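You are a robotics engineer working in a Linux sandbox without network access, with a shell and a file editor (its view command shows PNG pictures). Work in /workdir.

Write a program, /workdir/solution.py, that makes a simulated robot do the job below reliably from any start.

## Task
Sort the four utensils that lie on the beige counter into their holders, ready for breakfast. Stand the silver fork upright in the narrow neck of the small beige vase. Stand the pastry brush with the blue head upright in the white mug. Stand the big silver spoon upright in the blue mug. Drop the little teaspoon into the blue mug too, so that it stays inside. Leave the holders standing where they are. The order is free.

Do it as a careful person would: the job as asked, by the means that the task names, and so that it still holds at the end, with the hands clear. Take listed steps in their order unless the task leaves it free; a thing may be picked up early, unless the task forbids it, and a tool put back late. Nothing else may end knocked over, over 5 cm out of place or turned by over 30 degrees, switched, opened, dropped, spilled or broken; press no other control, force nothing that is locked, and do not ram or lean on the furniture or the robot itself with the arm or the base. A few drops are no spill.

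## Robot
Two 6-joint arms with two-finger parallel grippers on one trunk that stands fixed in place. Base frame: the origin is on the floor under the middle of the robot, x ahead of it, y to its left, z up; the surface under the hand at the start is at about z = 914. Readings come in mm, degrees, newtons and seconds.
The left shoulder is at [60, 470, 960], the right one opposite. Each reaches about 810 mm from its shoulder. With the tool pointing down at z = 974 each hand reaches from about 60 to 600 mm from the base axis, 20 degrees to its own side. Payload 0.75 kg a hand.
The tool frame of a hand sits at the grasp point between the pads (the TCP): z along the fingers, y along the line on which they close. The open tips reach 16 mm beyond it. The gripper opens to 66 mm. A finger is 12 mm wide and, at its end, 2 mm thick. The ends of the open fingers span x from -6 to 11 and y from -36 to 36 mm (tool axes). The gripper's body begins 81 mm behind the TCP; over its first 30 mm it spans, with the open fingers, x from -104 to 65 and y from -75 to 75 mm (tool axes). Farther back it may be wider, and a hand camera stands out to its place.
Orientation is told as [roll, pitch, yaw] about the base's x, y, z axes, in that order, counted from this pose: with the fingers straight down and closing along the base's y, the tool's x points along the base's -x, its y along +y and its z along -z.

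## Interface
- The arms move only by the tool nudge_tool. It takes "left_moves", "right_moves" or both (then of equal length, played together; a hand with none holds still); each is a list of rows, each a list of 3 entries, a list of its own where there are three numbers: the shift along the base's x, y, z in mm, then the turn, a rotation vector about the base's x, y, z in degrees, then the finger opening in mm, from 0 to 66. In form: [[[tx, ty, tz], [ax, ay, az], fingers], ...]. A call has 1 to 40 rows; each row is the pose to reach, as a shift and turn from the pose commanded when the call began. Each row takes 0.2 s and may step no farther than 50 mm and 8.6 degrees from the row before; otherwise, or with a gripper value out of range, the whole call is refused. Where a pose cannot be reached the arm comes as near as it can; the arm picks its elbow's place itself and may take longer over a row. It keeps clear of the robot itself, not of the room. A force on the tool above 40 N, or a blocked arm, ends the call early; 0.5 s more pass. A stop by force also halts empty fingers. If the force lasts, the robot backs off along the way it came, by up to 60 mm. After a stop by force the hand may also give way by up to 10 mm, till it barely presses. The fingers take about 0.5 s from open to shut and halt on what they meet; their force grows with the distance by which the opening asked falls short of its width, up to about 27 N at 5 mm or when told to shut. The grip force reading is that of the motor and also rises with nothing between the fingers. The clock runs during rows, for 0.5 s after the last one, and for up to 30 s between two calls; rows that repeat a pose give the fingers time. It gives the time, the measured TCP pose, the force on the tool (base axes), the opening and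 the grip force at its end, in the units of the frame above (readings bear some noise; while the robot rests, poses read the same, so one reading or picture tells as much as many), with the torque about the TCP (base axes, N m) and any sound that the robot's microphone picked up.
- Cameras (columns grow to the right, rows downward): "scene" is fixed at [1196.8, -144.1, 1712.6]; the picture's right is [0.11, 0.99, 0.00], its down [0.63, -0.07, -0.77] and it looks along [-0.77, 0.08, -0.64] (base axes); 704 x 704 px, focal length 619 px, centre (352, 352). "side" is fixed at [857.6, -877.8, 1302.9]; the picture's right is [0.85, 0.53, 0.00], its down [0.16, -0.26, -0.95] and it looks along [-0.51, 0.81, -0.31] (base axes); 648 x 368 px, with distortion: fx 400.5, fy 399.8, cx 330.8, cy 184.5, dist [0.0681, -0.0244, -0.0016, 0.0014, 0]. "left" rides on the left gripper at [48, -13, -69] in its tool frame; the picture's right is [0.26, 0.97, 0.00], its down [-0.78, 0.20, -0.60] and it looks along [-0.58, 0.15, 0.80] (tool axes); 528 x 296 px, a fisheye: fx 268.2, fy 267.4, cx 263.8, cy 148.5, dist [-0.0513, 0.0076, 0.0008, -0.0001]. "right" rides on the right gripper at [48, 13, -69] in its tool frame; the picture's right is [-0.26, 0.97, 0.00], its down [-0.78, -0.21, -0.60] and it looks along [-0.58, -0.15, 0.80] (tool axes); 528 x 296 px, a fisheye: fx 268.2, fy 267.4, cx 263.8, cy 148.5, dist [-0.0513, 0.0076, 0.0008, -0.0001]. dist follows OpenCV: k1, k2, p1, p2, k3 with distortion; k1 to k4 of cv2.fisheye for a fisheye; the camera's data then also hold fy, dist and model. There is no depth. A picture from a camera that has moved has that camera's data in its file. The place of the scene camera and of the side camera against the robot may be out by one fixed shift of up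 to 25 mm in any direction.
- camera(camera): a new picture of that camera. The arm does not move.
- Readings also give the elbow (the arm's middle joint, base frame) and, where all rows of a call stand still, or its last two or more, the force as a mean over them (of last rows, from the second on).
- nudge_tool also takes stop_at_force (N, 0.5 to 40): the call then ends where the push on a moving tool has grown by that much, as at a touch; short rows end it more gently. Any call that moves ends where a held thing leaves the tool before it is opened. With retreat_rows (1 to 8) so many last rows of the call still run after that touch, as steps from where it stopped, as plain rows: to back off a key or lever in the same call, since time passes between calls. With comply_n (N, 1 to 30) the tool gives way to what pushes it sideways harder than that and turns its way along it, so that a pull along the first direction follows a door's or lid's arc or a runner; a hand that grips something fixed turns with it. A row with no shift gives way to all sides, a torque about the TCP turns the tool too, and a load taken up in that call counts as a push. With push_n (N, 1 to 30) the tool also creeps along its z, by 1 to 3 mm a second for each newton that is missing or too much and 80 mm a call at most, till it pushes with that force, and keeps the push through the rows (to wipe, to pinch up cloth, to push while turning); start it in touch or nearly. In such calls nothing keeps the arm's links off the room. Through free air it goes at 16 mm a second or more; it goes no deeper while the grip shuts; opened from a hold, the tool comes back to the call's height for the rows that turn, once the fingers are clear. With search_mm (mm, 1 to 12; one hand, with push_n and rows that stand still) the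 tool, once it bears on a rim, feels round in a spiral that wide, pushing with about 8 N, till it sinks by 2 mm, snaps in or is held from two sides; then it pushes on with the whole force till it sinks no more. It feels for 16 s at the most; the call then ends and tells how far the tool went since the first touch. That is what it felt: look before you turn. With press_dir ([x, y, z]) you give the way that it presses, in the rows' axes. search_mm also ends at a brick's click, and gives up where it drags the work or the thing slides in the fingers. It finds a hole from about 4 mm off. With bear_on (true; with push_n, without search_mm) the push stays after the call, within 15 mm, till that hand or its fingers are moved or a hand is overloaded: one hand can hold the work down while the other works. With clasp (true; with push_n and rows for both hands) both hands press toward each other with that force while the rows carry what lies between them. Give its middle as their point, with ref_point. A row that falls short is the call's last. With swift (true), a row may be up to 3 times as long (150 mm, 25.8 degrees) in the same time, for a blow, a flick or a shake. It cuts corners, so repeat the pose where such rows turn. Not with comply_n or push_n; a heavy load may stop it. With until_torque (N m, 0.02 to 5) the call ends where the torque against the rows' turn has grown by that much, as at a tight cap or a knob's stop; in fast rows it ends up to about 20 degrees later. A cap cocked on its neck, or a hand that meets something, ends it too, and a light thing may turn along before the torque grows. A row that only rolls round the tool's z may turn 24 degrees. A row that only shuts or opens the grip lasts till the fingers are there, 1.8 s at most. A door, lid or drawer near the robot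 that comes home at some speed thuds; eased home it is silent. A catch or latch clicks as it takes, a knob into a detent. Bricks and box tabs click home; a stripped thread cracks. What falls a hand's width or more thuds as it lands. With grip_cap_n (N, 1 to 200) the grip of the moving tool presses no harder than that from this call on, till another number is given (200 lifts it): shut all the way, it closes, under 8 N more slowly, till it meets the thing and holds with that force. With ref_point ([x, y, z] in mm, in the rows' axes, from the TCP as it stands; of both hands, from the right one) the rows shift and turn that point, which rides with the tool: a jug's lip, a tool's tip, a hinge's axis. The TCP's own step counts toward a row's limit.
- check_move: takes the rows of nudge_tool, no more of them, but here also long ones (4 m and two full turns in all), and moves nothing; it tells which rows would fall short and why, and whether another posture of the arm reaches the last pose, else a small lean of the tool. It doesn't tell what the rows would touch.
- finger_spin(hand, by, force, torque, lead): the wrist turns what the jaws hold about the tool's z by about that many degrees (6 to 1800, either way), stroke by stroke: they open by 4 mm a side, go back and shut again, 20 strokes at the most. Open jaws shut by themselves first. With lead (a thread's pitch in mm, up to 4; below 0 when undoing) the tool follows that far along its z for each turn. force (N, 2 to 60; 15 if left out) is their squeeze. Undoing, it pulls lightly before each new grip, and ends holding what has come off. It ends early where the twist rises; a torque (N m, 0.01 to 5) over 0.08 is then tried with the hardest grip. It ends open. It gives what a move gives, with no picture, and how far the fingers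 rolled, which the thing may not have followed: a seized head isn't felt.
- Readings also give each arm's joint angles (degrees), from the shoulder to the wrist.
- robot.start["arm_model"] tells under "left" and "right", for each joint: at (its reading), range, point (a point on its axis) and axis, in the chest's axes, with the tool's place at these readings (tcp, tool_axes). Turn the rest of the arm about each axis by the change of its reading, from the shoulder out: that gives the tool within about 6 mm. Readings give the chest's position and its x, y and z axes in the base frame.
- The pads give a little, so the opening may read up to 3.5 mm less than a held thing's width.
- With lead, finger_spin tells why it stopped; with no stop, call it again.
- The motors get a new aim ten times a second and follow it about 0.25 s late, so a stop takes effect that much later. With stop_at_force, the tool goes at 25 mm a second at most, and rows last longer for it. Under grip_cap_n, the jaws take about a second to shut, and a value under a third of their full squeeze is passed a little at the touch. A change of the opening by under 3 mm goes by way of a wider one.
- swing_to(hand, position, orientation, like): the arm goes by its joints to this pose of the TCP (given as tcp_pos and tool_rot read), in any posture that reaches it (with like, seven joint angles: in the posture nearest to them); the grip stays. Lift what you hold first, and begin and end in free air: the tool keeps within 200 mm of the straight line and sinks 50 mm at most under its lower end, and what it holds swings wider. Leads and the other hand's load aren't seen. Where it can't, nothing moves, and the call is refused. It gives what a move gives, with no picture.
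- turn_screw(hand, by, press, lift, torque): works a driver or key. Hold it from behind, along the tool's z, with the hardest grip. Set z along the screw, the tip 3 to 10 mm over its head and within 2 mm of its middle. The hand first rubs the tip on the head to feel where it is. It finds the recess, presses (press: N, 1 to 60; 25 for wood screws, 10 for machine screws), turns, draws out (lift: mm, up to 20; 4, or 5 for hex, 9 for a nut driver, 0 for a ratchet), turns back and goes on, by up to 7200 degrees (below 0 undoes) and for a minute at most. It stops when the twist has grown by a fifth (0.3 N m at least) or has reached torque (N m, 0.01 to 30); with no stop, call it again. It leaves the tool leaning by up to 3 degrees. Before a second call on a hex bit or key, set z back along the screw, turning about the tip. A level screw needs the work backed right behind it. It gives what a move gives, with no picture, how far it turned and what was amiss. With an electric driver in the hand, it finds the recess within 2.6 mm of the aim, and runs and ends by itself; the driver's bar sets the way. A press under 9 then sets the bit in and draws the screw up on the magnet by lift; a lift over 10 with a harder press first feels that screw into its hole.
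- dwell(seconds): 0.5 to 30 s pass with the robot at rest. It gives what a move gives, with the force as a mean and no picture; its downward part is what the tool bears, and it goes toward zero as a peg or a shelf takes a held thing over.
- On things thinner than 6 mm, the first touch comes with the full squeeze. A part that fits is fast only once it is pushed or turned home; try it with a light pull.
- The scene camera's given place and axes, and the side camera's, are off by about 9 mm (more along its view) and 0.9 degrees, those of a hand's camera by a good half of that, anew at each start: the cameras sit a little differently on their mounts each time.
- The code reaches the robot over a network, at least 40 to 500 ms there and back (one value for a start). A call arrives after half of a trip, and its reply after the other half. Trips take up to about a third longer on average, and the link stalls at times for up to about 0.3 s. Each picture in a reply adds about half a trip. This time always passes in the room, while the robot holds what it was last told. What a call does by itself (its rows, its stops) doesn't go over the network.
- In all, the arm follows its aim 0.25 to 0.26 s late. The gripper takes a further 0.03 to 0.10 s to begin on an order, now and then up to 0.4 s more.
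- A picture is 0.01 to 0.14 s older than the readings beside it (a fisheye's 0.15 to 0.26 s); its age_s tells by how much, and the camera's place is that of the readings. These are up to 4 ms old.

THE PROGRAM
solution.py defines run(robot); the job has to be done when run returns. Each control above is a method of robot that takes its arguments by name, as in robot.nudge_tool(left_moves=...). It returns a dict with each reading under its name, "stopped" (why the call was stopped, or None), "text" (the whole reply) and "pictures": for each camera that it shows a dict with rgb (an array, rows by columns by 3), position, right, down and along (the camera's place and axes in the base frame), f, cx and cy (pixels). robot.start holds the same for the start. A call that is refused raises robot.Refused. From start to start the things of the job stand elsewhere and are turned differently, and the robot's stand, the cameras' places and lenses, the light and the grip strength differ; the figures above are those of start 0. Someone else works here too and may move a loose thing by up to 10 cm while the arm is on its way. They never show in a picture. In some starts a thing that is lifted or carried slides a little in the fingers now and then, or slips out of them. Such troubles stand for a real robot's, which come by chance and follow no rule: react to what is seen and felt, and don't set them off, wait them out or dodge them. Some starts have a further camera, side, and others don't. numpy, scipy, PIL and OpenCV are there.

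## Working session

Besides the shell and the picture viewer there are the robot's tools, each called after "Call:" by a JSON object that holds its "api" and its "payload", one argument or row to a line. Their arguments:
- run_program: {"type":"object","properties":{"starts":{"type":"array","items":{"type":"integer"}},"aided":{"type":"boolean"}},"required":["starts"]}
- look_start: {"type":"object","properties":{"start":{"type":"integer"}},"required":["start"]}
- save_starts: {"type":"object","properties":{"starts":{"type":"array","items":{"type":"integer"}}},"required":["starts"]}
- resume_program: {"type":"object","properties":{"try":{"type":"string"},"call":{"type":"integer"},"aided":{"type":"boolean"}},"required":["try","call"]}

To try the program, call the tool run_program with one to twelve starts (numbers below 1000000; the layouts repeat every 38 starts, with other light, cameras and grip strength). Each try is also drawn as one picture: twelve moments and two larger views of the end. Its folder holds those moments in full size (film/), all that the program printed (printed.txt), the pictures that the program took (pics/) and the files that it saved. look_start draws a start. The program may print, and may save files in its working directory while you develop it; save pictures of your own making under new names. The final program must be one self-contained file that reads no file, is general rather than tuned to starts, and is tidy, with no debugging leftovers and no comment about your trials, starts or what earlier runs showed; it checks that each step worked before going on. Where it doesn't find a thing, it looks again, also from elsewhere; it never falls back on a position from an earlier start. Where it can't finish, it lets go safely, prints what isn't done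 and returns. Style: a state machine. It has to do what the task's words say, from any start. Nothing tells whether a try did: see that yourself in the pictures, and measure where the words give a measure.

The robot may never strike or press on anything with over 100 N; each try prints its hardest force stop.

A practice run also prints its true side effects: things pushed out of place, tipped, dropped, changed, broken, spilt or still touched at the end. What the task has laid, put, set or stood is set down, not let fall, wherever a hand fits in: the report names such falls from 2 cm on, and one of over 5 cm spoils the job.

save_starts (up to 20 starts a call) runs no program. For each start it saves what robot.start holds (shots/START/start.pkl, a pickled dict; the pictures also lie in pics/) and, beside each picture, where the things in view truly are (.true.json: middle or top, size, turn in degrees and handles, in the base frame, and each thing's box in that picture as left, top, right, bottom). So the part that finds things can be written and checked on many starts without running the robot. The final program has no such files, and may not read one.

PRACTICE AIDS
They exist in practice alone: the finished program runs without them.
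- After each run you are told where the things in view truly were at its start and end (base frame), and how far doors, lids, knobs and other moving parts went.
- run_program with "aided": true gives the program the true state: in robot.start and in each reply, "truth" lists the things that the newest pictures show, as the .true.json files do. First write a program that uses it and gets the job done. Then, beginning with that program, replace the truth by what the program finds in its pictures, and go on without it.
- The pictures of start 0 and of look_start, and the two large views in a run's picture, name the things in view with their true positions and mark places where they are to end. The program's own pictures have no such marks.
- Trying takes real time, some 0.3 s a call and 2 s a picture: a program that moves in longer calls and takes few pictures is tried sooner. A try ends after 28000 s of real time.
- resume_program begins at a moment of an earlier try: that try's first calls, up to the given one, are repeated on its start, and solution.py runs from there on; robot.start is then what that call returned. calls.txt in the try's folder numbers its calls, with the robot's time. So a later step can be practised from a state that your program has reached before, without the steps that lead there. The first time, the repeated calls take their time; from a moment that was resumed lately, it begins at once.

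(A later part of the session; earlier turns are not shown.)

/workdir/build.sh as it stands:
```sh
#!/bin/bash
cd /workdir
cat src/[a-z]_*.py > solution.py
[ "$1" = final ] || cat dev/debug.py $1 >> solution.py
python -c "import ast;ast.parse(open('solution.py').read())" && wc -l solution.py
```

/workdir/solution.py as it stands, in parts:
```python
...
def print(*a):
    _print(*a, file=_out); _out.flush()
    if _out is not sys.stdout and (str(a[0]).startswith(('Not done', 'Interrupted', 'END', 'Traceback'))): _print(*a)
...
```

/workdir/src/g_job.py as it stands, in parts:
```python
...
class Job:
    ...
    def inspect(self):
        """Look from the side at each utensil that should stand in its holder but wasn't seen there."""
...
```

```bash
cd /workdir; cat src/d_sight.py; cat dev/debug.py | head -150
```

```text
# --------------------------------------------------------------------- sight

LIGHT_AND_TINT = np.float32([[0.33, -1.0], [0.34, 0.0], [0.33, 1.0]])
CHANCE = 0.15
STEPS = np.array(list(itertools.product(np.linspace(-1, 1, 5), repeat=3)))


def edge_field(rgb, sigma, mask=None):
    """Doubled direction of the picture's edges; about 1 long on a clear edge of any contrast."""
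    layers = blur(np.log(rgb.astype(np.float32) + 25) @ LIGHT_AND_TINT, sigma)
    slope = cv2.Scharr(layers, -1, 1, 0) + 1j * cv2.Scharr(layers, -1, 0, 1)
    doubled, power = (slope ** 2).sum(2), (abs(slope) ** 2).sum(2)
    grain = np.median(power if mask is None else power[mask])
    doubled = doubled / (blur(power, 2.5 * sigma) + 6 * grain + 1e-6)
    return np.dstack([doubled.real, doubled.imag]).astype(np.float32)


def own_fingers(view):
    light = view.rgb.max(2)
    dark = (light < 0.45 * np.percentile(light, 90)) & (view.rgb[..., 2] < 1.35 * view.rgb[..., 0] + 8.0)
    dark = grow(~grow(~dark, 4), 4)
    _, parts = cv2.connectedComponents(dark.astype(np.uint8))
    return grow(np.isin(parts, parts[-1]) & dark, 4)


def cover(view, solids):
    """How far each pixel sees before the robot or one of the convex solids is in the way."""
    if "cover" not in view.cache:
        depth = np.full(view.rgb.shape[:2], 1e4, np.float32)
        far = norm(view.robot[:, :3] - view.pose.p)
        for k in np.argsort(-far):
            if (view.robot[k, :3] - view.pose.p) @ view.pose.R[:, 2] > 0.3 * far[k]:
                radius = (view.robot[k, 3] + 3) / far[k] * view.focal[0] + 2
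                cv2.circle(depth, view.project(view.robot[k, :3]).astype(int).tolist(), int(radius),
                           float(far[k] - view.robot[k, 3] / 2), -1)
        if view.name in HANDS:
            depth[own_fingers(view)] = 0
        depth[:3] = depth[-3:] = depth[:, :3] = depth[:, -3:] = 0
        view.cache["cover"] = depth
    depth = view.cache["cover"].copy()
    for solid in solids:
        if ((solid - view.pose.p) @ view.pose.R[:, 2]).min() > 0:
            patch = np.zeros(depth.shape, np.uint8)
            cv2.fillConvexPoly(patch, cv2.convexHull(view.project(solid).round().astype(np.int32)), 1)
            patch = grow(patch, 2)
            depth[patch] = np.minimum(depth[patch], norm(solid - view.pose.p).min() - 20)
    return depth


def is_blue(rgb):
    return rgb[..., 2] > 1.15 * rgb[..., 0] + 4.0


def is_red(rgb):
    return (rgb[..., 0] > 1.7 * rgb[..., 1]) & (rgb[..., 2] > 0.6 * rgb[..., 1])


@dataclass
class Sighting:
    pose: Pose
    quality: float
    seen: float
    values: np.ndarray = None


class Evidence:
    """What some views tell about a thing that is near the given pose.

    If the thing may be in a holder, `mouth` gives the middle and the radius of that holder's opening.
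    """

    def __init__(self, views, outline, pose, solids, mouth=None):
        self.parts, self.mouth = [], mouth
        for view in views:
            ends, depth = outline(view, pose), cover(view, solids)
            middles = pose.apply(ends.mean(0))
            far = norm(middles - view.pose.p)
            if (sample(depth, view.project(middles), cv2.INTER_NEAREST) > far).mean() > 0.1:
                self.parts.append((view, ends, depth, far))

    def through_mouth(self, view, points):
        """Whether the points are above the rim, or seen through the opening."""
        middle, radius = self.mouth
        depth, sight = middle[2] - points[..., 2:], view.pose.p - points
        crossing = points + sight * depth / np.maximum(sight[..., 2:], 1.0)
        return (depth[..., 0] < 0) | ((norm(crossing - middle) < radius) & (depth[..., 0] < 2 * radius))

    def measure(self, poses, slack):
        """For each pose: how well edges run along its outline, and how much of that is in sight."""
        agreement = seen = np.zeros(len(poses.p))
        for view, ends, depth, far in self.parts:
            pixel = far.mean() / view.focal[0]
            sigma = max(0.7, round(slack / pixel * 2) / 2)
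            if sigma not in view.cache:
                view.cache[sigma] = edge_field(view.rgb, sigma)
            first, last = view.project(poses.apply(ends[0])), view.project(poses.apply(ends[1]))
            u, v = np.moveaxis(unit(last - first), -1, 0)
            edges = sample(view.cache[sigma], (first + last) / 2)
            along = np.tanh(edges[..., 0] * (v * v - u * u) - edges[..., 1] * 2 * u * v)
            shown = (sample(depth, (first + last) / 2, cv2.INTER_NEAREST) > far) * 1.5 / (0.3 + pixel)
            if self.mouth:
                shown *= self.through_mouth(view, poses.apply(ends.mean(0)))
            agreement, seen = agreement + (along * shown).mean(1), seen + shown.mean(1)
        return agreement, seen

    def scores(self, poses, slack):
        agreement, seen = self.measure(poses, slack)
        return agreement - CHANCE * seen

    def climb(self, pose_of, start, spans):
        """Refines parameters, three at a time, as far as the views give a reason to; and tells what is then seen."""
        values, blocks = start, []
        for first in range(0, len(spans), 3):
            blocks.append(np.unique(STEPS @ np.eye(3, len(spans), first), axis=0) * spans)
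        for scale, slack in ((1.0, 2.5), (0.5, 1.5), (0.25, 1.0), (0.1, 1.0)):
            for steps in blocks:
                trials = values + scale * steps
                values = trials[np.argmax(self.scores(pose_of(trials), slack) - 0.01 * norm((trials - start) / spans) ** 2)]
        agreement, seen = self.measure(pose_of(values[None]), 1.0)
        return Sighting(pose_of(values), agreement[0] / (seen[0] + 0.1), seen[0], values)

    def search(self, pose_of, trials, spans, expected, doubt=np.inf):
        """Refines what is expected and the most promising of many trials; those must be clearly better to win."""
        def surprise(values):
            return 0.02 * norm((values - expected) / doubt) ** 2

        found, scores = [self.climb(pose_of, expected, spans)], self.scores(pose_of(trials), 2.5) - surprise(trials)
        for _ in range(5):
            start = trials[scores.argmax()]
            found.append(self.climb(pose_of, start, spans))
            scores[abs((trials - start) / spans).max(1) < 1.6] = -np.inf
        weights = np.array([(one.quality - CHANCE) * one.seen - surprise(one.values) for one in found])
        return found[weights.argmax() if weights.max() > 1.25 * weights[0] + 0.08 else 0]

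    def share(self, test, points):
        """The part of these points' sightings whose colour passes the test; a middling one if they are hidden."""
        passed, seen = 0.1, 0.3
        for view, _, depth, _ in self.parts:
            pixels = view.project(points(view))
            shown = sample(depth, pixels, cv2.INTER_NEAREST) > norm(points(view) - view.pose.p)
            passed, seen = passed + (shown & test(sample(view.rgb, pixels))).sum(), seen + shown.sum()
        return passed / seen


def from_above(views, chart, height, solids, feature):
    """A feature of all views, laid together on a level plane; steep and near views count most."""
    points = chart.points(COUNTER + height)
    total, weights = np.zeros((2,) + chart.shape + (1,), np.float32)
    for view in views:
        pixels, far = view.project(points), norm(points - view.pose.p)
        shown = sample(cover(view, solids), pixels, cv2.INTER_NEAREST) > far
        if shown.sum() > 200:
            steep = (view.pose.p[2] - points[..., 2]) / far
            weight = (shown * steep ** 2 / (0.5 + far / view.focal[0]))[..., None].astype(np.float32)
            total, weights = total + weight * feature(view, pixels, shown), weights + weight
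    return total / (weights + 0.03)


def level_edges(view, pixels, shown):
    return np.tanh(edge_field(sample(view.rgb, pixels), 0.8, shown))


def level_stains(view, pixels, shown):
    """How much darker or greyer than the counter around it each place is, away from the counter's edges."""
    rgb = sample(blur(view.rgb, 0.8), pixels)
    usual = np.median(rgb[shown], axis=0).astype(np.uint8)
    around = cv2.medianBlur(np.where(shown[..., None], rgb, usual), 31)
    light, tint = np.moveaxis(np.log((rgb + 25.0) / (around + 25.0)) @ LIGHT_AND_TINT, -1, 0)
    stains = np.clip(np.maximum(-2.5 * light, 0) + np.maximum(3 * tint, -tint) - 0.15, 0, 1)
    return (stains * ~grow((around < 0.55 * usual).any(2), 4))[..., None].astype(np.float32)


def rim_kernel(shape, step):
    size = int(max(shape.lips) / step) + 4
    x, y = np.mgrid[-size:size + 1, -size:size + 1] * step + 1e-6
    band = sum(np.exp(-((np.hypot(x, y) - radius) / 2.0) ** 2) for radius in shape.lips) / (x * x + y * y)
    return np.dstack([band * (y * y - x * x), band * 2 * x * y]).astype(np.float32)


def stain_kernel(shape, step, yaw):
    size = int(shape.length / 2 / step) + 7
    x, y = np.mgrid[-size:size + 1, -size:size + 1] * step
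    s, aside = x * cosd(yaw) + y * sind(yaw) + shape.length / 2, abs(y * cosd(yaw) - x * sind(yaw))
    outside = np.maximum(aside - shape.half_width(s), abs(s - shape.length / 2) - shape.length / 2)
    weight = 1 / (5 + shape.half_width(s))
    inner, margin = np.clip(1 - outside / 3, 0, 1) * weight, ((outside > 6) & (outside < 18)) * weight
    return (inner / inner.sum() - margin / margin.sum())[..., None].astype(np.float32)


def likely_places(image, chart, kernels, count):
    """The (x, y, yaw) at which the kernels, given by their yaw, answer best."""
    yaws, places = np.array(list(kernels)), []
    scores = np.array([sum(cv2.filter2D(image[..., k], -1, kernel[..., k], borderType=cv2.BORDER_CONSTANT)
                           for k in range(kernel.shape[2])) for kernel in kernels.values()])
    for _ in range(count):
        k, i, j = np.unravel_index(scores.argmax(), scores.shape)
        places.append(np.array([*chart.xy[i, j], yaws[k]]))
        offset = chart.points(0.0) - [*chart.xy[i, j], 0.0]
        apart = (norm(offset) > 25) & ((norm(offset) > 100) | (norm(np.cross(offset, heading(yaws[k]))) > 15) | (len(yaws) == 1))
        scores[abs(wrap(yaws - yaws[k])) < 45] *= apart
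    return places


def counter_edge(scene):
    """The x at which the counter begins."""
    chart = Chart(3.0, (150.0, -500.0), (700.0, 500.0))
    rgb = sample(scene.rgb, scene.project(chart.points())).astype(np.float32)
    usual = np.median(rgb[-60:][rgb[-60:].max(2) > 0], axis=0)
    pale = (rgb > 0.62 * usual).all(2).mean(1)
    return chart.xy[3 + np.argmax(pale[6:] - pale[:-6]), 0, 0]


def upright_at(xy):
    return Pose(on_counter(xy), np.broadcast_to(np.eye(3), xy.shape[:-1] + (3, 3)))


def fit_holder(name, views, xy, solids):
    shape = HOLDERS[name]
    evidence = Evidence(views, lambda view, pose: shape.outline(view, pose.p), upright_at(xy), solids)
    found = evidence.climb(upright_at, xy, [6.0, 6.0])
    place = found.pose.p

    def wall(view):
        facing = heading(bearing(view.pose.p - place) + np.linspace(-50, 50, 5))
        return place + np.concatenate([shape.radius * facing + height * UP for height in (25, 45, 65)])

    if name == "timer":
        found.quality *= min(1.0, 2 * evidence.share(is_red, lambda view: place + ring(20, 58, 8)))
    else:
        blue = min(1.0, 3 * evidence.share(is_blue, wall))
        found.quality *= blue if name == "blue mug" else 1 - blue
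    return found


def find_holder(name, views, chart, solids):
    shape = HOLDERS[name]
    edges = from_above(views, chart, shape.height, solids, level_edges)
    places = likely_places(edges, chart, {0: rim_kernel(shape, chart.step)}, 4)
    return max((fit_holder(name, views, place[:2], solids) for place in places), key=lambda found: found.quality)


def find_handle(views, place, solids):
    """The direction in which a mug's handle points."""
    arcs = [HANDLE[:, :3] + [0, aside, 0] + out * unit(HANDLE[:, :3] - [40, 0, 52]) for aside, out in ((-6, 0), (6, 0), (0, -5), (0, 5))]
    ends = np.concatenate([pieces(arc, 8.0) for arc in arcs], 1)
    yaws = np.arange(0.0, 360.0, 4.0)
    whole = np.concatenate([ends @ about(2, yaw).T for yaw in (0, 90, 180, 270)], 1)
    evidence = Evidence(views, lambda view, pose: whole, upright_at(place[:2]), solids)
    evidence.parts = [(view, ends, depth, np.full(ends.shape[1], far.max())) for view, _, depth, far in evidence.parts]
    return yaws[evidence.scores(Pose(np.tile(place, (len(yaws), 1)), about(2, yaws)), 1.5).argmax()]


def lying_at(shape, roll):
    """Poses of a utensil that rests on the counter with this roll, from (x, y, yaw) of its middle."""
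    rest = Pose([-shape.length / 2, 0, 0], about(0, roll))
    if roll:
        tilted = Pose(np.zeros(3), about(1, np.linspace(-12, 12, 97))) @ rest
        depths = shape.thickness / 2 * abs(cosd(roll)) - tilted.apply(shape.skin)[..., 2].min(1)
        rest = tilted[depths.argmin()].shifted(depths.min() * UP)
    return lambda place: Pose(on_counter(place[..., :2]), about(2, place[..., 2])) @ rest


def nearest_rest(shape, axes):
    return shape.rests[np.argmax(axes[2, 1] * sind(shape.rests) + axes[2, 2] * cosd(shape.rests))]


def place_of(name, lying):
    return np.r_[lying.point([UTENSILS[name].length / 2, 0, 0])[:2], bearing(lying.R[:, 0])]


def fit_lying(name, views, place, solids, roll):
    shape = UTENSILS[name]
    lying, axes = lying_at(shape, roll), about(2, place[2])
    evidence = Evidence(views, shape.outline, lying(place), solids)
    found = evidence.climb(lambda change: lying(place + change @ axes.T), np.zeros(3), [12.0, 6.0, 4.0])
    head = found.pose.apply(shape.spine(shape.length * np.linspace(0.77, 0.95, 8)))
    blue = min(1.0, 2 * evidence.share(is_blue, lambda view: head))
    found.quality *= 0.5 + 0.5 * blue if name == "brush" else 1 - 0.3 * blue
    return found


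def overlap(name, pose, other, other_pose):
    """Whether two utensils would lie along each other."""
    apart = cdist(pose.apply(UTENSILS[name].balls[:, :3]), other_pose.apply(UTENSILS[other].balls[:, :3]))
    return (apart.min(1) < 14).mean() > 0.35


def find_lying(names, views, chart, solids, known, tumbled):
    """The utensils' likeliest poses, apart from each other and from those known; the tumbled needn't be face up."""
    stains, options = from_above(views, chart, 8.0, solids, level_stains), []
    for name in names:
        kernels = {yaw: stain_kernel(UTENSILS[name], chart.step, yaw) for yaw in range(0, 360, 6)}
        rolls = UTENSILS[name].rests if name in tumbled else [0.0]
        found = [max((fit_lying(name, views, place, solids, roll) for roll in rolls), key=lambda one: one.quality)
                 for place in likely_places(stains, chart, kernels, 8)]
        options.append([(name, one) for one in found if not any(overlap(name, one.pose, *other) for other in known.items())]
                       + [(name, Sighting(Pose(len(options) * 1e3 * UP, np.eye(3)), 0.0, 0.0))])
    clashes = {(id(a), id(b)) for first, second in itertools.combinations(options, 2)
               for a, b in itertools.product(first, second) if overlap(a[0], a[1].pose, b[0], b[1].pose)}
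    return dict(max(itertools.product(*options), key=lambda chosen: sum(one.quality for _, one in chosen)
                    - sum((id(a), id(b)) in clashes for a, b in itertools.combinations(chosen, 2))))


def mouth_of(name, place):
    holder = HOLDERS[UTENSILS[name].holder]
    return place + holder.height * UP, holder.lips[0] - 2


def between_pads(name, held):
    """The point of a held utensil's spine at which the pads grip it, in the tool's axes."""
    spine = held.apply(UTENSILS[name].spine(np.arange(UTENSILS[name].length)))
    return spine[norm((spine - [0.0, 0.0, 8.0]) * [1.0, 0.0, 0.3]).argmin()]


def fit_held(name, views, tool, held, place, solids):
    """The utensil's pose in the tool's axes, where it may have slid and swung between the pads."""
    closing, along, pivot = np.array([0.0, 1.0, 0.0]), unit(held.R[:, 0] * [1, 0, 1]), between_pads(name, held)
    across = np.cross(along, closing)

    def pose_of(change):
        aside, skew, roll, slide, shift, swing = np.moveaxis(change[..., None], -2, 0)
        turned = Pose(pivot + aside * closing, turn(swing * closing) @ turn(skew * across + roll * along))
        return tool @ turned @ Pose(held.p - pivot + slide * along + shift * across, held.R)

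    evidence = Evidence(views, UTENSILS[name].outline, tool @ held, solids, mouth_of(name, place))
    trials = choices((-3, 0, 3), (0,), (0,), np.arange(-24, 25, 6), np.arange(-6, 7, 3), np.arange(-44, 45, 2)).T
    found = evidence.search(pose_of, trials, [3.0, 2.0, 8.0, 5.0, 3.0, 2.0], np.zeros(6), [5, 4, 20, 10, 5, 15])
    return replace(found, pose=tool.inverse() @ found.pose)


def rolled(name, held, roll):
    """A held utensil's pose, turned about its length between the pads; turned on edge, they press its spine flat."""
    pivot = Pose(between_pads(name, held), np.eye(3))
    behind, ahead = UTENSILS[name].spine(held.inverse().point(pivot.p)[0] + np.array([-6.0, 6.0]))
    axis = held.R @ unit((ahead - behind) * [1, 0, abs(sind(roll))])
    return pivot.adjusted(np.r_[0, 0, 0, roll * axis]) @ pivot.inverse() @ held


def fit_standing(name, views, place, solids, stance):
    """The pose of a utensil that stands in its holder, where it was last in the given stance."""
    shape, holder = UTENSILS[name], HOLDERS[UTENSILS[name].holder]
    evidence = Evidence(views, shape.outline, leaning(name, place, stance), solids, mouth_of(name, place))
    most = np.degrees(np.arctan((holder.bore + holder.radius - 5) / holder.depth)) + 3
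    trials = choices(np.arange(0, 360, 6), np.arange(2, most, 2), np.arange(0, 360, 45)).T
    return evidence.search(lambda trial: leaning(name, place, np.moveaxis(trial, -1, 0)),
                           trials, [6.0, 2.0, 25.0], stance[:3])


# ===== practice only =====
import sys, pickle, time, traceback, os
np.set_printoptions(suppress=True, linewidth=200, precision=1)
LOG = []
_out = open('debug.txt', 'w') if 'DRY' not in globals() else sys.stdout; _print = print
def print(*a):
    _print(*a, file=_out); _out.flush()
    if _out is not sys.stdout and (str(a[0]).startswith(('Not done', 'Interrupted', 'END', 'Traceback'))): _print(*a)
def _things(T):
    o = {}; mugs = sorted([t for t in T if t['name'] == 'mug'], key=lambda t: t['centre'][1])
    for t in T:
        if 'size' in t: o[{'small vase': 'vase', 'pastry brush': 'brush'}.get(t['name'], t['name'])] = t
    return o
class Proxy:
    def __init__(s, r):
        s.r = r; s.start = r.start; s.Refused = r.Refused; LOG.append(('start', {}, r.start)); s.n = 0; s.truth = r.start.get('truth')
    def __getattr__(s, name):
        def call(**k):
            r = getattr(s.r, name)(**k); s.n += 1
            q = {a: b for a, b in r.items() if a != 'pictures'}
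            q['pictures'] = {c: {**p, 'rgb': cv2.imencode('.png', np.ascontiguousarray(p['rgb']))[1]} for c, p in r.get('pictures', {}).items()}
            LOG.append((name, k, q))
            if r.get('truth'): s.truth = r['truth']
            if r.get('stopped'): print('   [%d] STOPPED' % s.n, r['stopped'])
            return r
        return call
def _wrap(cls, name, after=None, before=None):
    f = getattr(cls, name) if not isinstance(cls, dict) else cls[name]
    def g(*a, **k):
        if before: before(*a, **k)
        r = f(*a, **k)
        if after: after(r, *a, **k)
        return r
    g.__name__ = name
    if isinstance(cls, dict): cls[name] = g
    else: setattr(cls, name, g)
T0 = time.time(); JOB = [None]
def _n(): return JOB[0].body.robot.n
def _pp(P): return (P.p.copy(), P.R.copy())
def _enter(state):
    def before(job):
        JOB[0] = job
        print('[%d] t=%.0f real=%.0f cpu=%.0f %s %s %s %s' % (_n(), job.body.reading['time'], time.time() - T0, time.process_time(), state.upper(), job.name, job.hand, job.option if state in ('approach', 'grasp') else job.stances.get(job.name)))
        LOG.append(('state', dict(state=state, name=job.name, hand=job.hand, option=job.option, held=job.held and _pp(job.held), errors=job.body.calibration.errors.copy(),
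                                  holders=dict(job.table.holders), handles=dict(job.table.handles), edge=job.table.edge, lying={n: _pp(p) for n, p in job.table.lying.items()},
                                  standing={n: _pp(p) for n, p in job.table.standing.items()}), {}))
    return before
for _s in ('survey choose inspect search approach grasp route hand_over set_down carry watch aim lower release verify recover report review give_up').split():
    if hasattr(Job, _s): _wrap(Job, _s, before=_enter(_s))
def _truth(name, pose):
    T = JOB[0].body.robot.truth
    t = _things(T).get(name) if T else None
    if not t: return ''
    c = pose.apply(UTENSILS[name].edge[0]); c = pose.point((UTENSILS[name].edge[0].min(0) + UTENSILS[name].edge[0].max(0)) / 2)
    d = unit(np.array(t['centre']) - t['handles'][0])
    return ' | vs truth dc %s z %s/%s tilt %s yaw %s (%.0f,%.0f)' % (c - t['centre'], np.array([f(pose.apply(UTENSILS[name].edge[0])[:, 2]) for f in (min, max)]), t['foot_top_z'], t['tilt'], t['yaw'], np.degrees(np.arcsin(pose.R[2, 0])), bearing(pose.R[:, 0]))
def _held(r, name, views, tool, held, place, solids):
    sh = UTENSILS[name]
    print('   [%d] held q=%.2f seen=%.1f foot moved %s tcp-in-utensil %s w=%.1f%s' % (_n(), r.quality, r.seen, r.pose.p - held.p, r.pose.inverse().p, JOB[0].body.width(JOB[0].hand), _truth(name, tool @ r.pose)))
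    LOG.append(('held', dict(name=name, tool=_pp(tool), held=_pp(held), found=_pp(r.pose), quality=r.quality, n=len(views), hand=JOB[0].hand), {}))
_wrap(globals(), 'fit_held', _held)
def _stand(r, name, views, place, solids, stance):
    line = unit(r.pose.R @ (UTENSILS[name].spine(UTENSILS[name].neck) - UTENSILS[name].spine(0.0)))
    print('   [%d] standing %s %s q=%.2f seen=%.1f lean %.0f az %.0f%s' % (_n(), name, stance[:3], r.quality, r.seen, np.degrees(np.arccos(line[2])), bearing(line), _truth(name, r.pose)))
    LOG.append(('standing', dict(name=name, found=_pp(r.pose), quality=r.quality, n=len(views), place=place, stance=stance), {}))
_wrap(globals(), 'fit_standing', _stand)
_wrap(globals(), 'find_lying', lambda r, *a: [print('   [%d] found %s q=%.2f seen=%.1f at %s up %.0f%s' % (_n(), n, s.quality, s.seen, place_of(n, s.pose), s.pose.R[2, 2], _truth(n, s.pose))) for n, s in r.items()])
_wrap(globals(), 'find_holder', lambda r, n, *a: print('   [%d] found %s q=%.2f seen=%.1f at %s' % (_n(), n, r.quality, r.seen, r.pose.p[:2])))
_wrap(globals(), 'plan_pick', lambda r, n, l, t, d=True, whim=0: d and print('   plan', n, r))
_wrap(Job, 'track_holders', lambda r, job, v: print('   [%d] holders' % _n(), {n[:5]: p[:2].round().tolist() for n, p in job.table.holders.items()}, 'unseen', set(job.table.holders) - r[0] or '', 'MOVED %s %s' % (r[1], job.table.handles) if r[1] else ''))
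_wrap(Body, 'learn', lambda r, b, v: print('   calib ties', len(b.calibration.ties), b.calibration.errors if len(v) > 4 else ''))
def _reach(r, b, hand, pose, *a):
    t = b.tool(hand); print('   [%d] reach %s %s err %s %.1f F %s w %.1f' % (_n(), hand[0], pose.p, t.p - pose.p, norm(turn_vector(t.R @ pose.R.T)), b.reading[hand + '_contact_force'], b.width(hand)))
_wrap(Body, 'reach', _reach)
_wrap(Body, 'touch_down', _reach)
_wrap(Body, 'nudge', lambda r, b, h, p: sys._getframe(2).f_code.co_name != 'reach' and _reach(r, b, h, p))
def _glide(r, b, ways):
    for h, w in ways.items(): print('   [%d] glide %s vias %d to %s err %s' % (_n(), h[0], len(w) - 1, np.round(w[-1]), b.tool(h).p - forward(h, np.array(w[-1])).p))
_wrap(Body, 'glide', _glide)
_wrap(Body, 'play', lambda r, b, aims: LOG.append(('played', {h: (inverse(h, b.arms[h].command), b.arms[h].q.copy()) for h in aims}, {})))
_wrap(Body, 'grip', lambda r, b, h, *o: print('   [%d] grip %s %.0f -> %.1f/%.1f F %s z %.1f' % (_n(), h[0], o[-1], b.width(h), b.squeeze(h), b.reading[h + '_contact_force'], b.tool(h).p[2])))
_wrap(Job, 'see_lying', lambda r, job, v: print('   [%d] lying q=%.2f%s' % (_n(), r, _truth(job.name, job.table.lying[job.name]))))
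_run = run
def run(robot):
    try:
        globals().get('variant', lambda r: 0)(robot)
        _run(Proxy(robot))
    except Exception:
        print(traceback.format_exc())
    finally:
        import resource; print('END real=%.0f cpu=%.0f mem=%.0f' % (time.time() - T0, time.process_time(), resource.getrusage(0).ru_maxrss / 1e3))
        pickle.dump(LOG, open('log.pkl', 'wb'))
```

```bash
cd /workdir; head -c 1800 runs/011_start167/calls.txt; echo; ls runs/011_start167/pics | head -12; cat runs/011_start167/printed.txt; ls runs; du -sh runs; df -h . | tail -1
```

```text
1 6.4 s nudge_tool
2 8.4 s nudge_tool
3 8.7 s camera
4 9.3 s camera
5 15.7 s nudge_tool
6 20.4 s nudge_tool
7 20.7 s camera
8 21.2 s camera
9 27.2 s nudge_tool
10 34.1 s nudge_tool
11 35.6 s nudge_tool
12 36.0 s camera
13 36.5 s camera
14 42.9 s nudge_tool
15 47.7 s nudge_tool
16 48.0 s camera
17 48.5 s camera
18 52.0 s nudge_tool
19 52.3 s camera
20 52.9 s camera
21 59.5 s nudge_tool
22 59.8 s camera
23 94.0 s nudge_tool
24 94.4 s camera
25 95.0 s camera
26 101.9 s nudge_tool
27 102.2 s camera
28 102.8 s camera
29 106.1 s nudge_tool
30 107.5 s nudge_tool
31 107.9 s camera
32 108.5 s camera
33 116.8 s nudge_tool
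34 117.2 s camera
35 117.7 s camera
36 124.5 s nudge_tool
37 124.8 s camera
38 125.4 s camera
39 128.4 s nudge_tool
40 129.8 s nudge_tool
41 131.3 s nudge_tool
42 133.2 s nudge_tool
43 135.4 s nudge_tool
44 138.1 s nudge_tool
45 147.9 s nudge_tool
46 156.0 s nudge_tool
47 156.3 s camera
48 156.9 s camera
49 163.0 s nudge_tool
50 165.0 s nudge_tool
51 165.4 s camera
52 165.9 s camera
53 170.9 s nudge_tool
54 173.2 s nudge_tool
55 175.6 s nudge_tool
56 176.0 s camera
57 176.5 s camera
58 182.2 s nudge_tool
59 183.7 s nudge_tool
60 185.2 s nudge_tool
61 186.7 s nudge_tool
62 188.3 s nudge_tool
63 190.2 s nudge_tool
64 192.0 s nudge_tool
65 194.6 s nudge_tool
66 195.0 s camera
67 195.5 s camera
68 196.1 s camera
69 209.6 s nudge_tool
70 217.5 s nudge_tool
71 219.6 s nudge_tool
72 219.9 s camera
73 220.4 s camera
74 227.7 s nudge_tool
75 228.1 s camera
76 228.6 s camera
77 231.6 s nudge_tool
78 233.0 s nudge_tool
79 234.5 s nudge_tool
80 236.3 s nudge_tool
81 238.6 s nudge_tool
82 241.3 s nudge_tool
83 249.7 s nudge_tool
84 255.9 s nudge_tool
85 256.3 s camera
86 256.8 s camera
87 261.5 s nudge_tool
88 262.9 s nudge_tool
89 265.0 s nudge_tool
90 265.3 s camera
91 265
000_left.json
000_left.png
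000_right.json
000_right.png
000_scene.json
000_scene.png
000_side.json
000_side.png
004_left.json
004_left.png
005_right.json
005_right.png
Interrupted in carry: stopped in row 11 (left hand): the held thing left the tool; the commanded pose is now the measured one
Interrupted in grasp: stopped in row 9 (left hand): the held thing left the tool; the commanded pose is now the measured one
END real=1926 cpu=235 mem=397
002_start0
003_start0
003_start12
004_start0
004_start12
005_start0
005_start1
005_start12
005_start3
006_start0
006_start1
006_start10
006_start11
006_start2
006_start3
006_start4
006_start5
006_start6
006_start7
006_start8
006_start9
007_start0
007_start11
007_start12
007_start13
007_start14
007_start16
007_start19
007_start2
007_start4
007_start45
007_start46
007_start47
008_start76
008_start77
008_start78
008_start79
008_start81
008_start82
008_start83
008_start86
008_start87
008_start89
008_start91
008_start93
009_start115
009_start118
009_start122
009_start123
009_start126
009_start128
009_start130
009_start132
009_start133
009_start78
009_start79
009_start82
010_start79
011_start153
011_start155
011_start157
011_start158
011_start159
011_start162
011_start163
011_start165
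011_start167
011_start169
011_start78
011_start79
4.9G	runs
/dev/vda        252G  6.5G   75G   8% /
```

```bash
cd /workdir; ./build.sh final; python - <<'P'
import ast,re,collections
src=open('solution.py').read()
t=ast.parse(src)
names=collections.Counter()
for n in ast.walk(t):
    if isinstance(n,ast.Name) and isinstance(n.ctx,ast.Load): names[n.id]+=1
    if isinstance(n,ast.Attribute) and isinstance(n.ctx,ast.Load): names[n.attr]+=1
for n in ast.walk(t):
    if isinstance(n,(ast.FunctionDef,ast.ClassDef)) and not names[n.name] and not n.name.startswith('__'): print('unused def',n.name)
    if isinstance(n,ast.Name) and isinstance(n.ctx,ast.Store) and not names[n.id]: print('unused name',n.id,n.lineno)
    if isinstance(n,ast.Attribute) and isinstance(n.ctx,ast.Store) and not names[n.attr]: print('unused attr',n.attr,n.lineno)
    if isinstance(n,(ast.Import,ast.ImportFrom)):
        for a in n.names:
            if not names[a.asname or a.name]: print('unused import',a.name)
    if isinstance(n,ast.FunctionDef):
        loads={m.id for m in ast.walk(n) if isinstance(m,ast.Name) and isinstance(m.ctx,ast.Load)}
        for m in ast.walk(n):
            if isinstance(m,ast.Name) and isinstance(m.ctx,ast.Store) and m.id not in loads and m.id!='_': print('unused local',n.name,m.id)
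        for a in n.args.args:
            if a.arg not in loads and a.arg!='self': print('unused arg',n.name,a.arg)
for i,l in enumerate(src.split('\n'),1):
    if len(l)>120: print(i,len(l),l.strip()[:100])
P
```

```text
1865 solution.py
unused def pixel_size
unused def at
unused name _ 721
unused name _ 138
unused name _ 206
unused name _ 517
unused name _ 548
unused name _ 654
unused name _ 1357
unused name _ 1434
unused name _ 1702
unused name _ 448
unused name _ 664
unused name _ 664
unused name _ 986
unused name _ 1626
unused name _ 1756
unused name _ 349
unused name _ 775
unused name _ 826
375 122 miss = np.concatenate([(hit_level(self.camera_pose(seen, errors), rays) - hit_level(scene, scene_ray
468 127 "teaspoon": Utensil(0.74 * SPOON, 2.0, 103.0, (0, 180), "blue mug", [(15, 0, 0), (13, 90, 1), (13, 1
519 123 centres = np.concatenate([elbow + LINK_STEPS * (wrist - elbow), elbow + LINK_STEPS[1:] * (SHOULDER[h
644 124 values = trials[np.argmax(self.scores(pose_of(trials), slack) - 0.01 * norm((trials - start) / spans
725 129 apart = (norm(offset) > 25) & ((norm(offset) > 100) | (norm(np.cross(offset, heading(yaws[k]))) > 15
770 137 arcs = [HANDLE[:, :3] + [0, aside, 0] + out * unit(HANDLE[:, :3] - [40, 0, 52]) for aside, out in ((
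822 124 options.append([(name, one) for one in found if not any(overlap(name, one.pose, *other) for other in
914 121 posts = [(0.0, 0.0, 40.0, 2000.0)] + [(*place[:2], radius, COUNTER + top) for name, place in self.ho
1030 123 own = np.concatenate([placed(descending(name, place, stances, rise), UTENSILS[name].balls) for rise 
1070 121 routes = [((neck - 12, neck - 6, neck), tilts, rolls, lambda hand, held: least_stand_costs(hand, nam
1071 124 ((neck - 58, neck - 50), tilts, rolls, lambda hand, held: 4 + passing_costs(hand, name, table, held)
1100 123 lowest = np.minimum(headroom(placed(tool, hand_balls(10.0))), (tool @ held).apply(shape.skin)[..., 2
1103 124 cost += np.max([posture_cost(hand, above(hand, tool, height), hand_balls(AJAR), obstacles)[1] for he
1261 124 self.command = forward(self.hand, inverse(self.hand, self.command) + max(0.8 / self.glides, 0.15) * 
1342 121 self.play({hand: self.arms[hand].rows(way - self.calibration.offsets(hand), 34.0) for hand, way in w
1414 126 if self.visits[state.__name__, self.name] > MOST_VISITS and state not in (self.choose, self.inspect,
1433 121 on_tool, edge = np.concatenate([on_tool, placed(self.held, UTENSILS[self.name].balls)]), self.table.
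1455 121 """Bring a free hand's camera to where it sees the targets from a little above, and at a slant to a 
1506 126 names = [name for name in UTENSILS if name not in table.lying and (name not in table.standing or nam
1516 121 found = fit_lying(name, views, place_of(name, lying), self.table.solids(), nearest_rest(UTENSILS[nam
1567 128 left = [name for name in UTENSILS if name not in self.abandoned and (name not in table.standing or n
1601 123 if self.look_at(hand, spot[None], lambda outward, distance: abs(distance - 400) / 100 - 3 * outward[
1629 132 found = find_lying([name], views, self.around(place_of(name, before), 220, 3.0), table.solids(), oth
1786 129 for rise, tolerance, check in ((top - 15, 3.0, True), (top - 17, 3.0, False), (top - 45, 4.0, False)
```

```bash
cd /workdir; cat tmp/ed.py; grep -n "pixel_size\|\.at(" dev/*.py tmp/*.py | head; PYTHONPATH=tmp python - <<'P'
from ed import *
A,B,C,D,E,F,G=['src/'+n+'.py' for n in 'a_geom b_calib c_shapes d_sight e_plan f_body g_job'.split()]
import inspect; print(inspect.signature(sub))
P
```

```text
def sub(f, a, b, n=1):
    s=open(f).read(); assert s.count(a)>=1, (f,a); assert n!=1 or s.count(a)==1,(f,a,s.count(a)); open(f,'w').write(s.replace(a,b))
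def between(f, a, b, new):
    s=open(f).read(); i=s.index(a); j=s.index(b,i) if b else len(s); open(f,'w').write(s[:i]+new+s[j:])
tmp/t21.py:12:        u=v.project(P.point(UTENSILS[who].spine(120.))); H=int(np.clip(120/v.pixel_size(P.p),40,140))
tmp/t22.py:19:        P=poses[-1]; u=v.project(P.point(UTENSILS[who].spine(110.))); H=int(np.clip(130/v.pixel_size(P.p),40,170))
(f, a, b, n=1)
```

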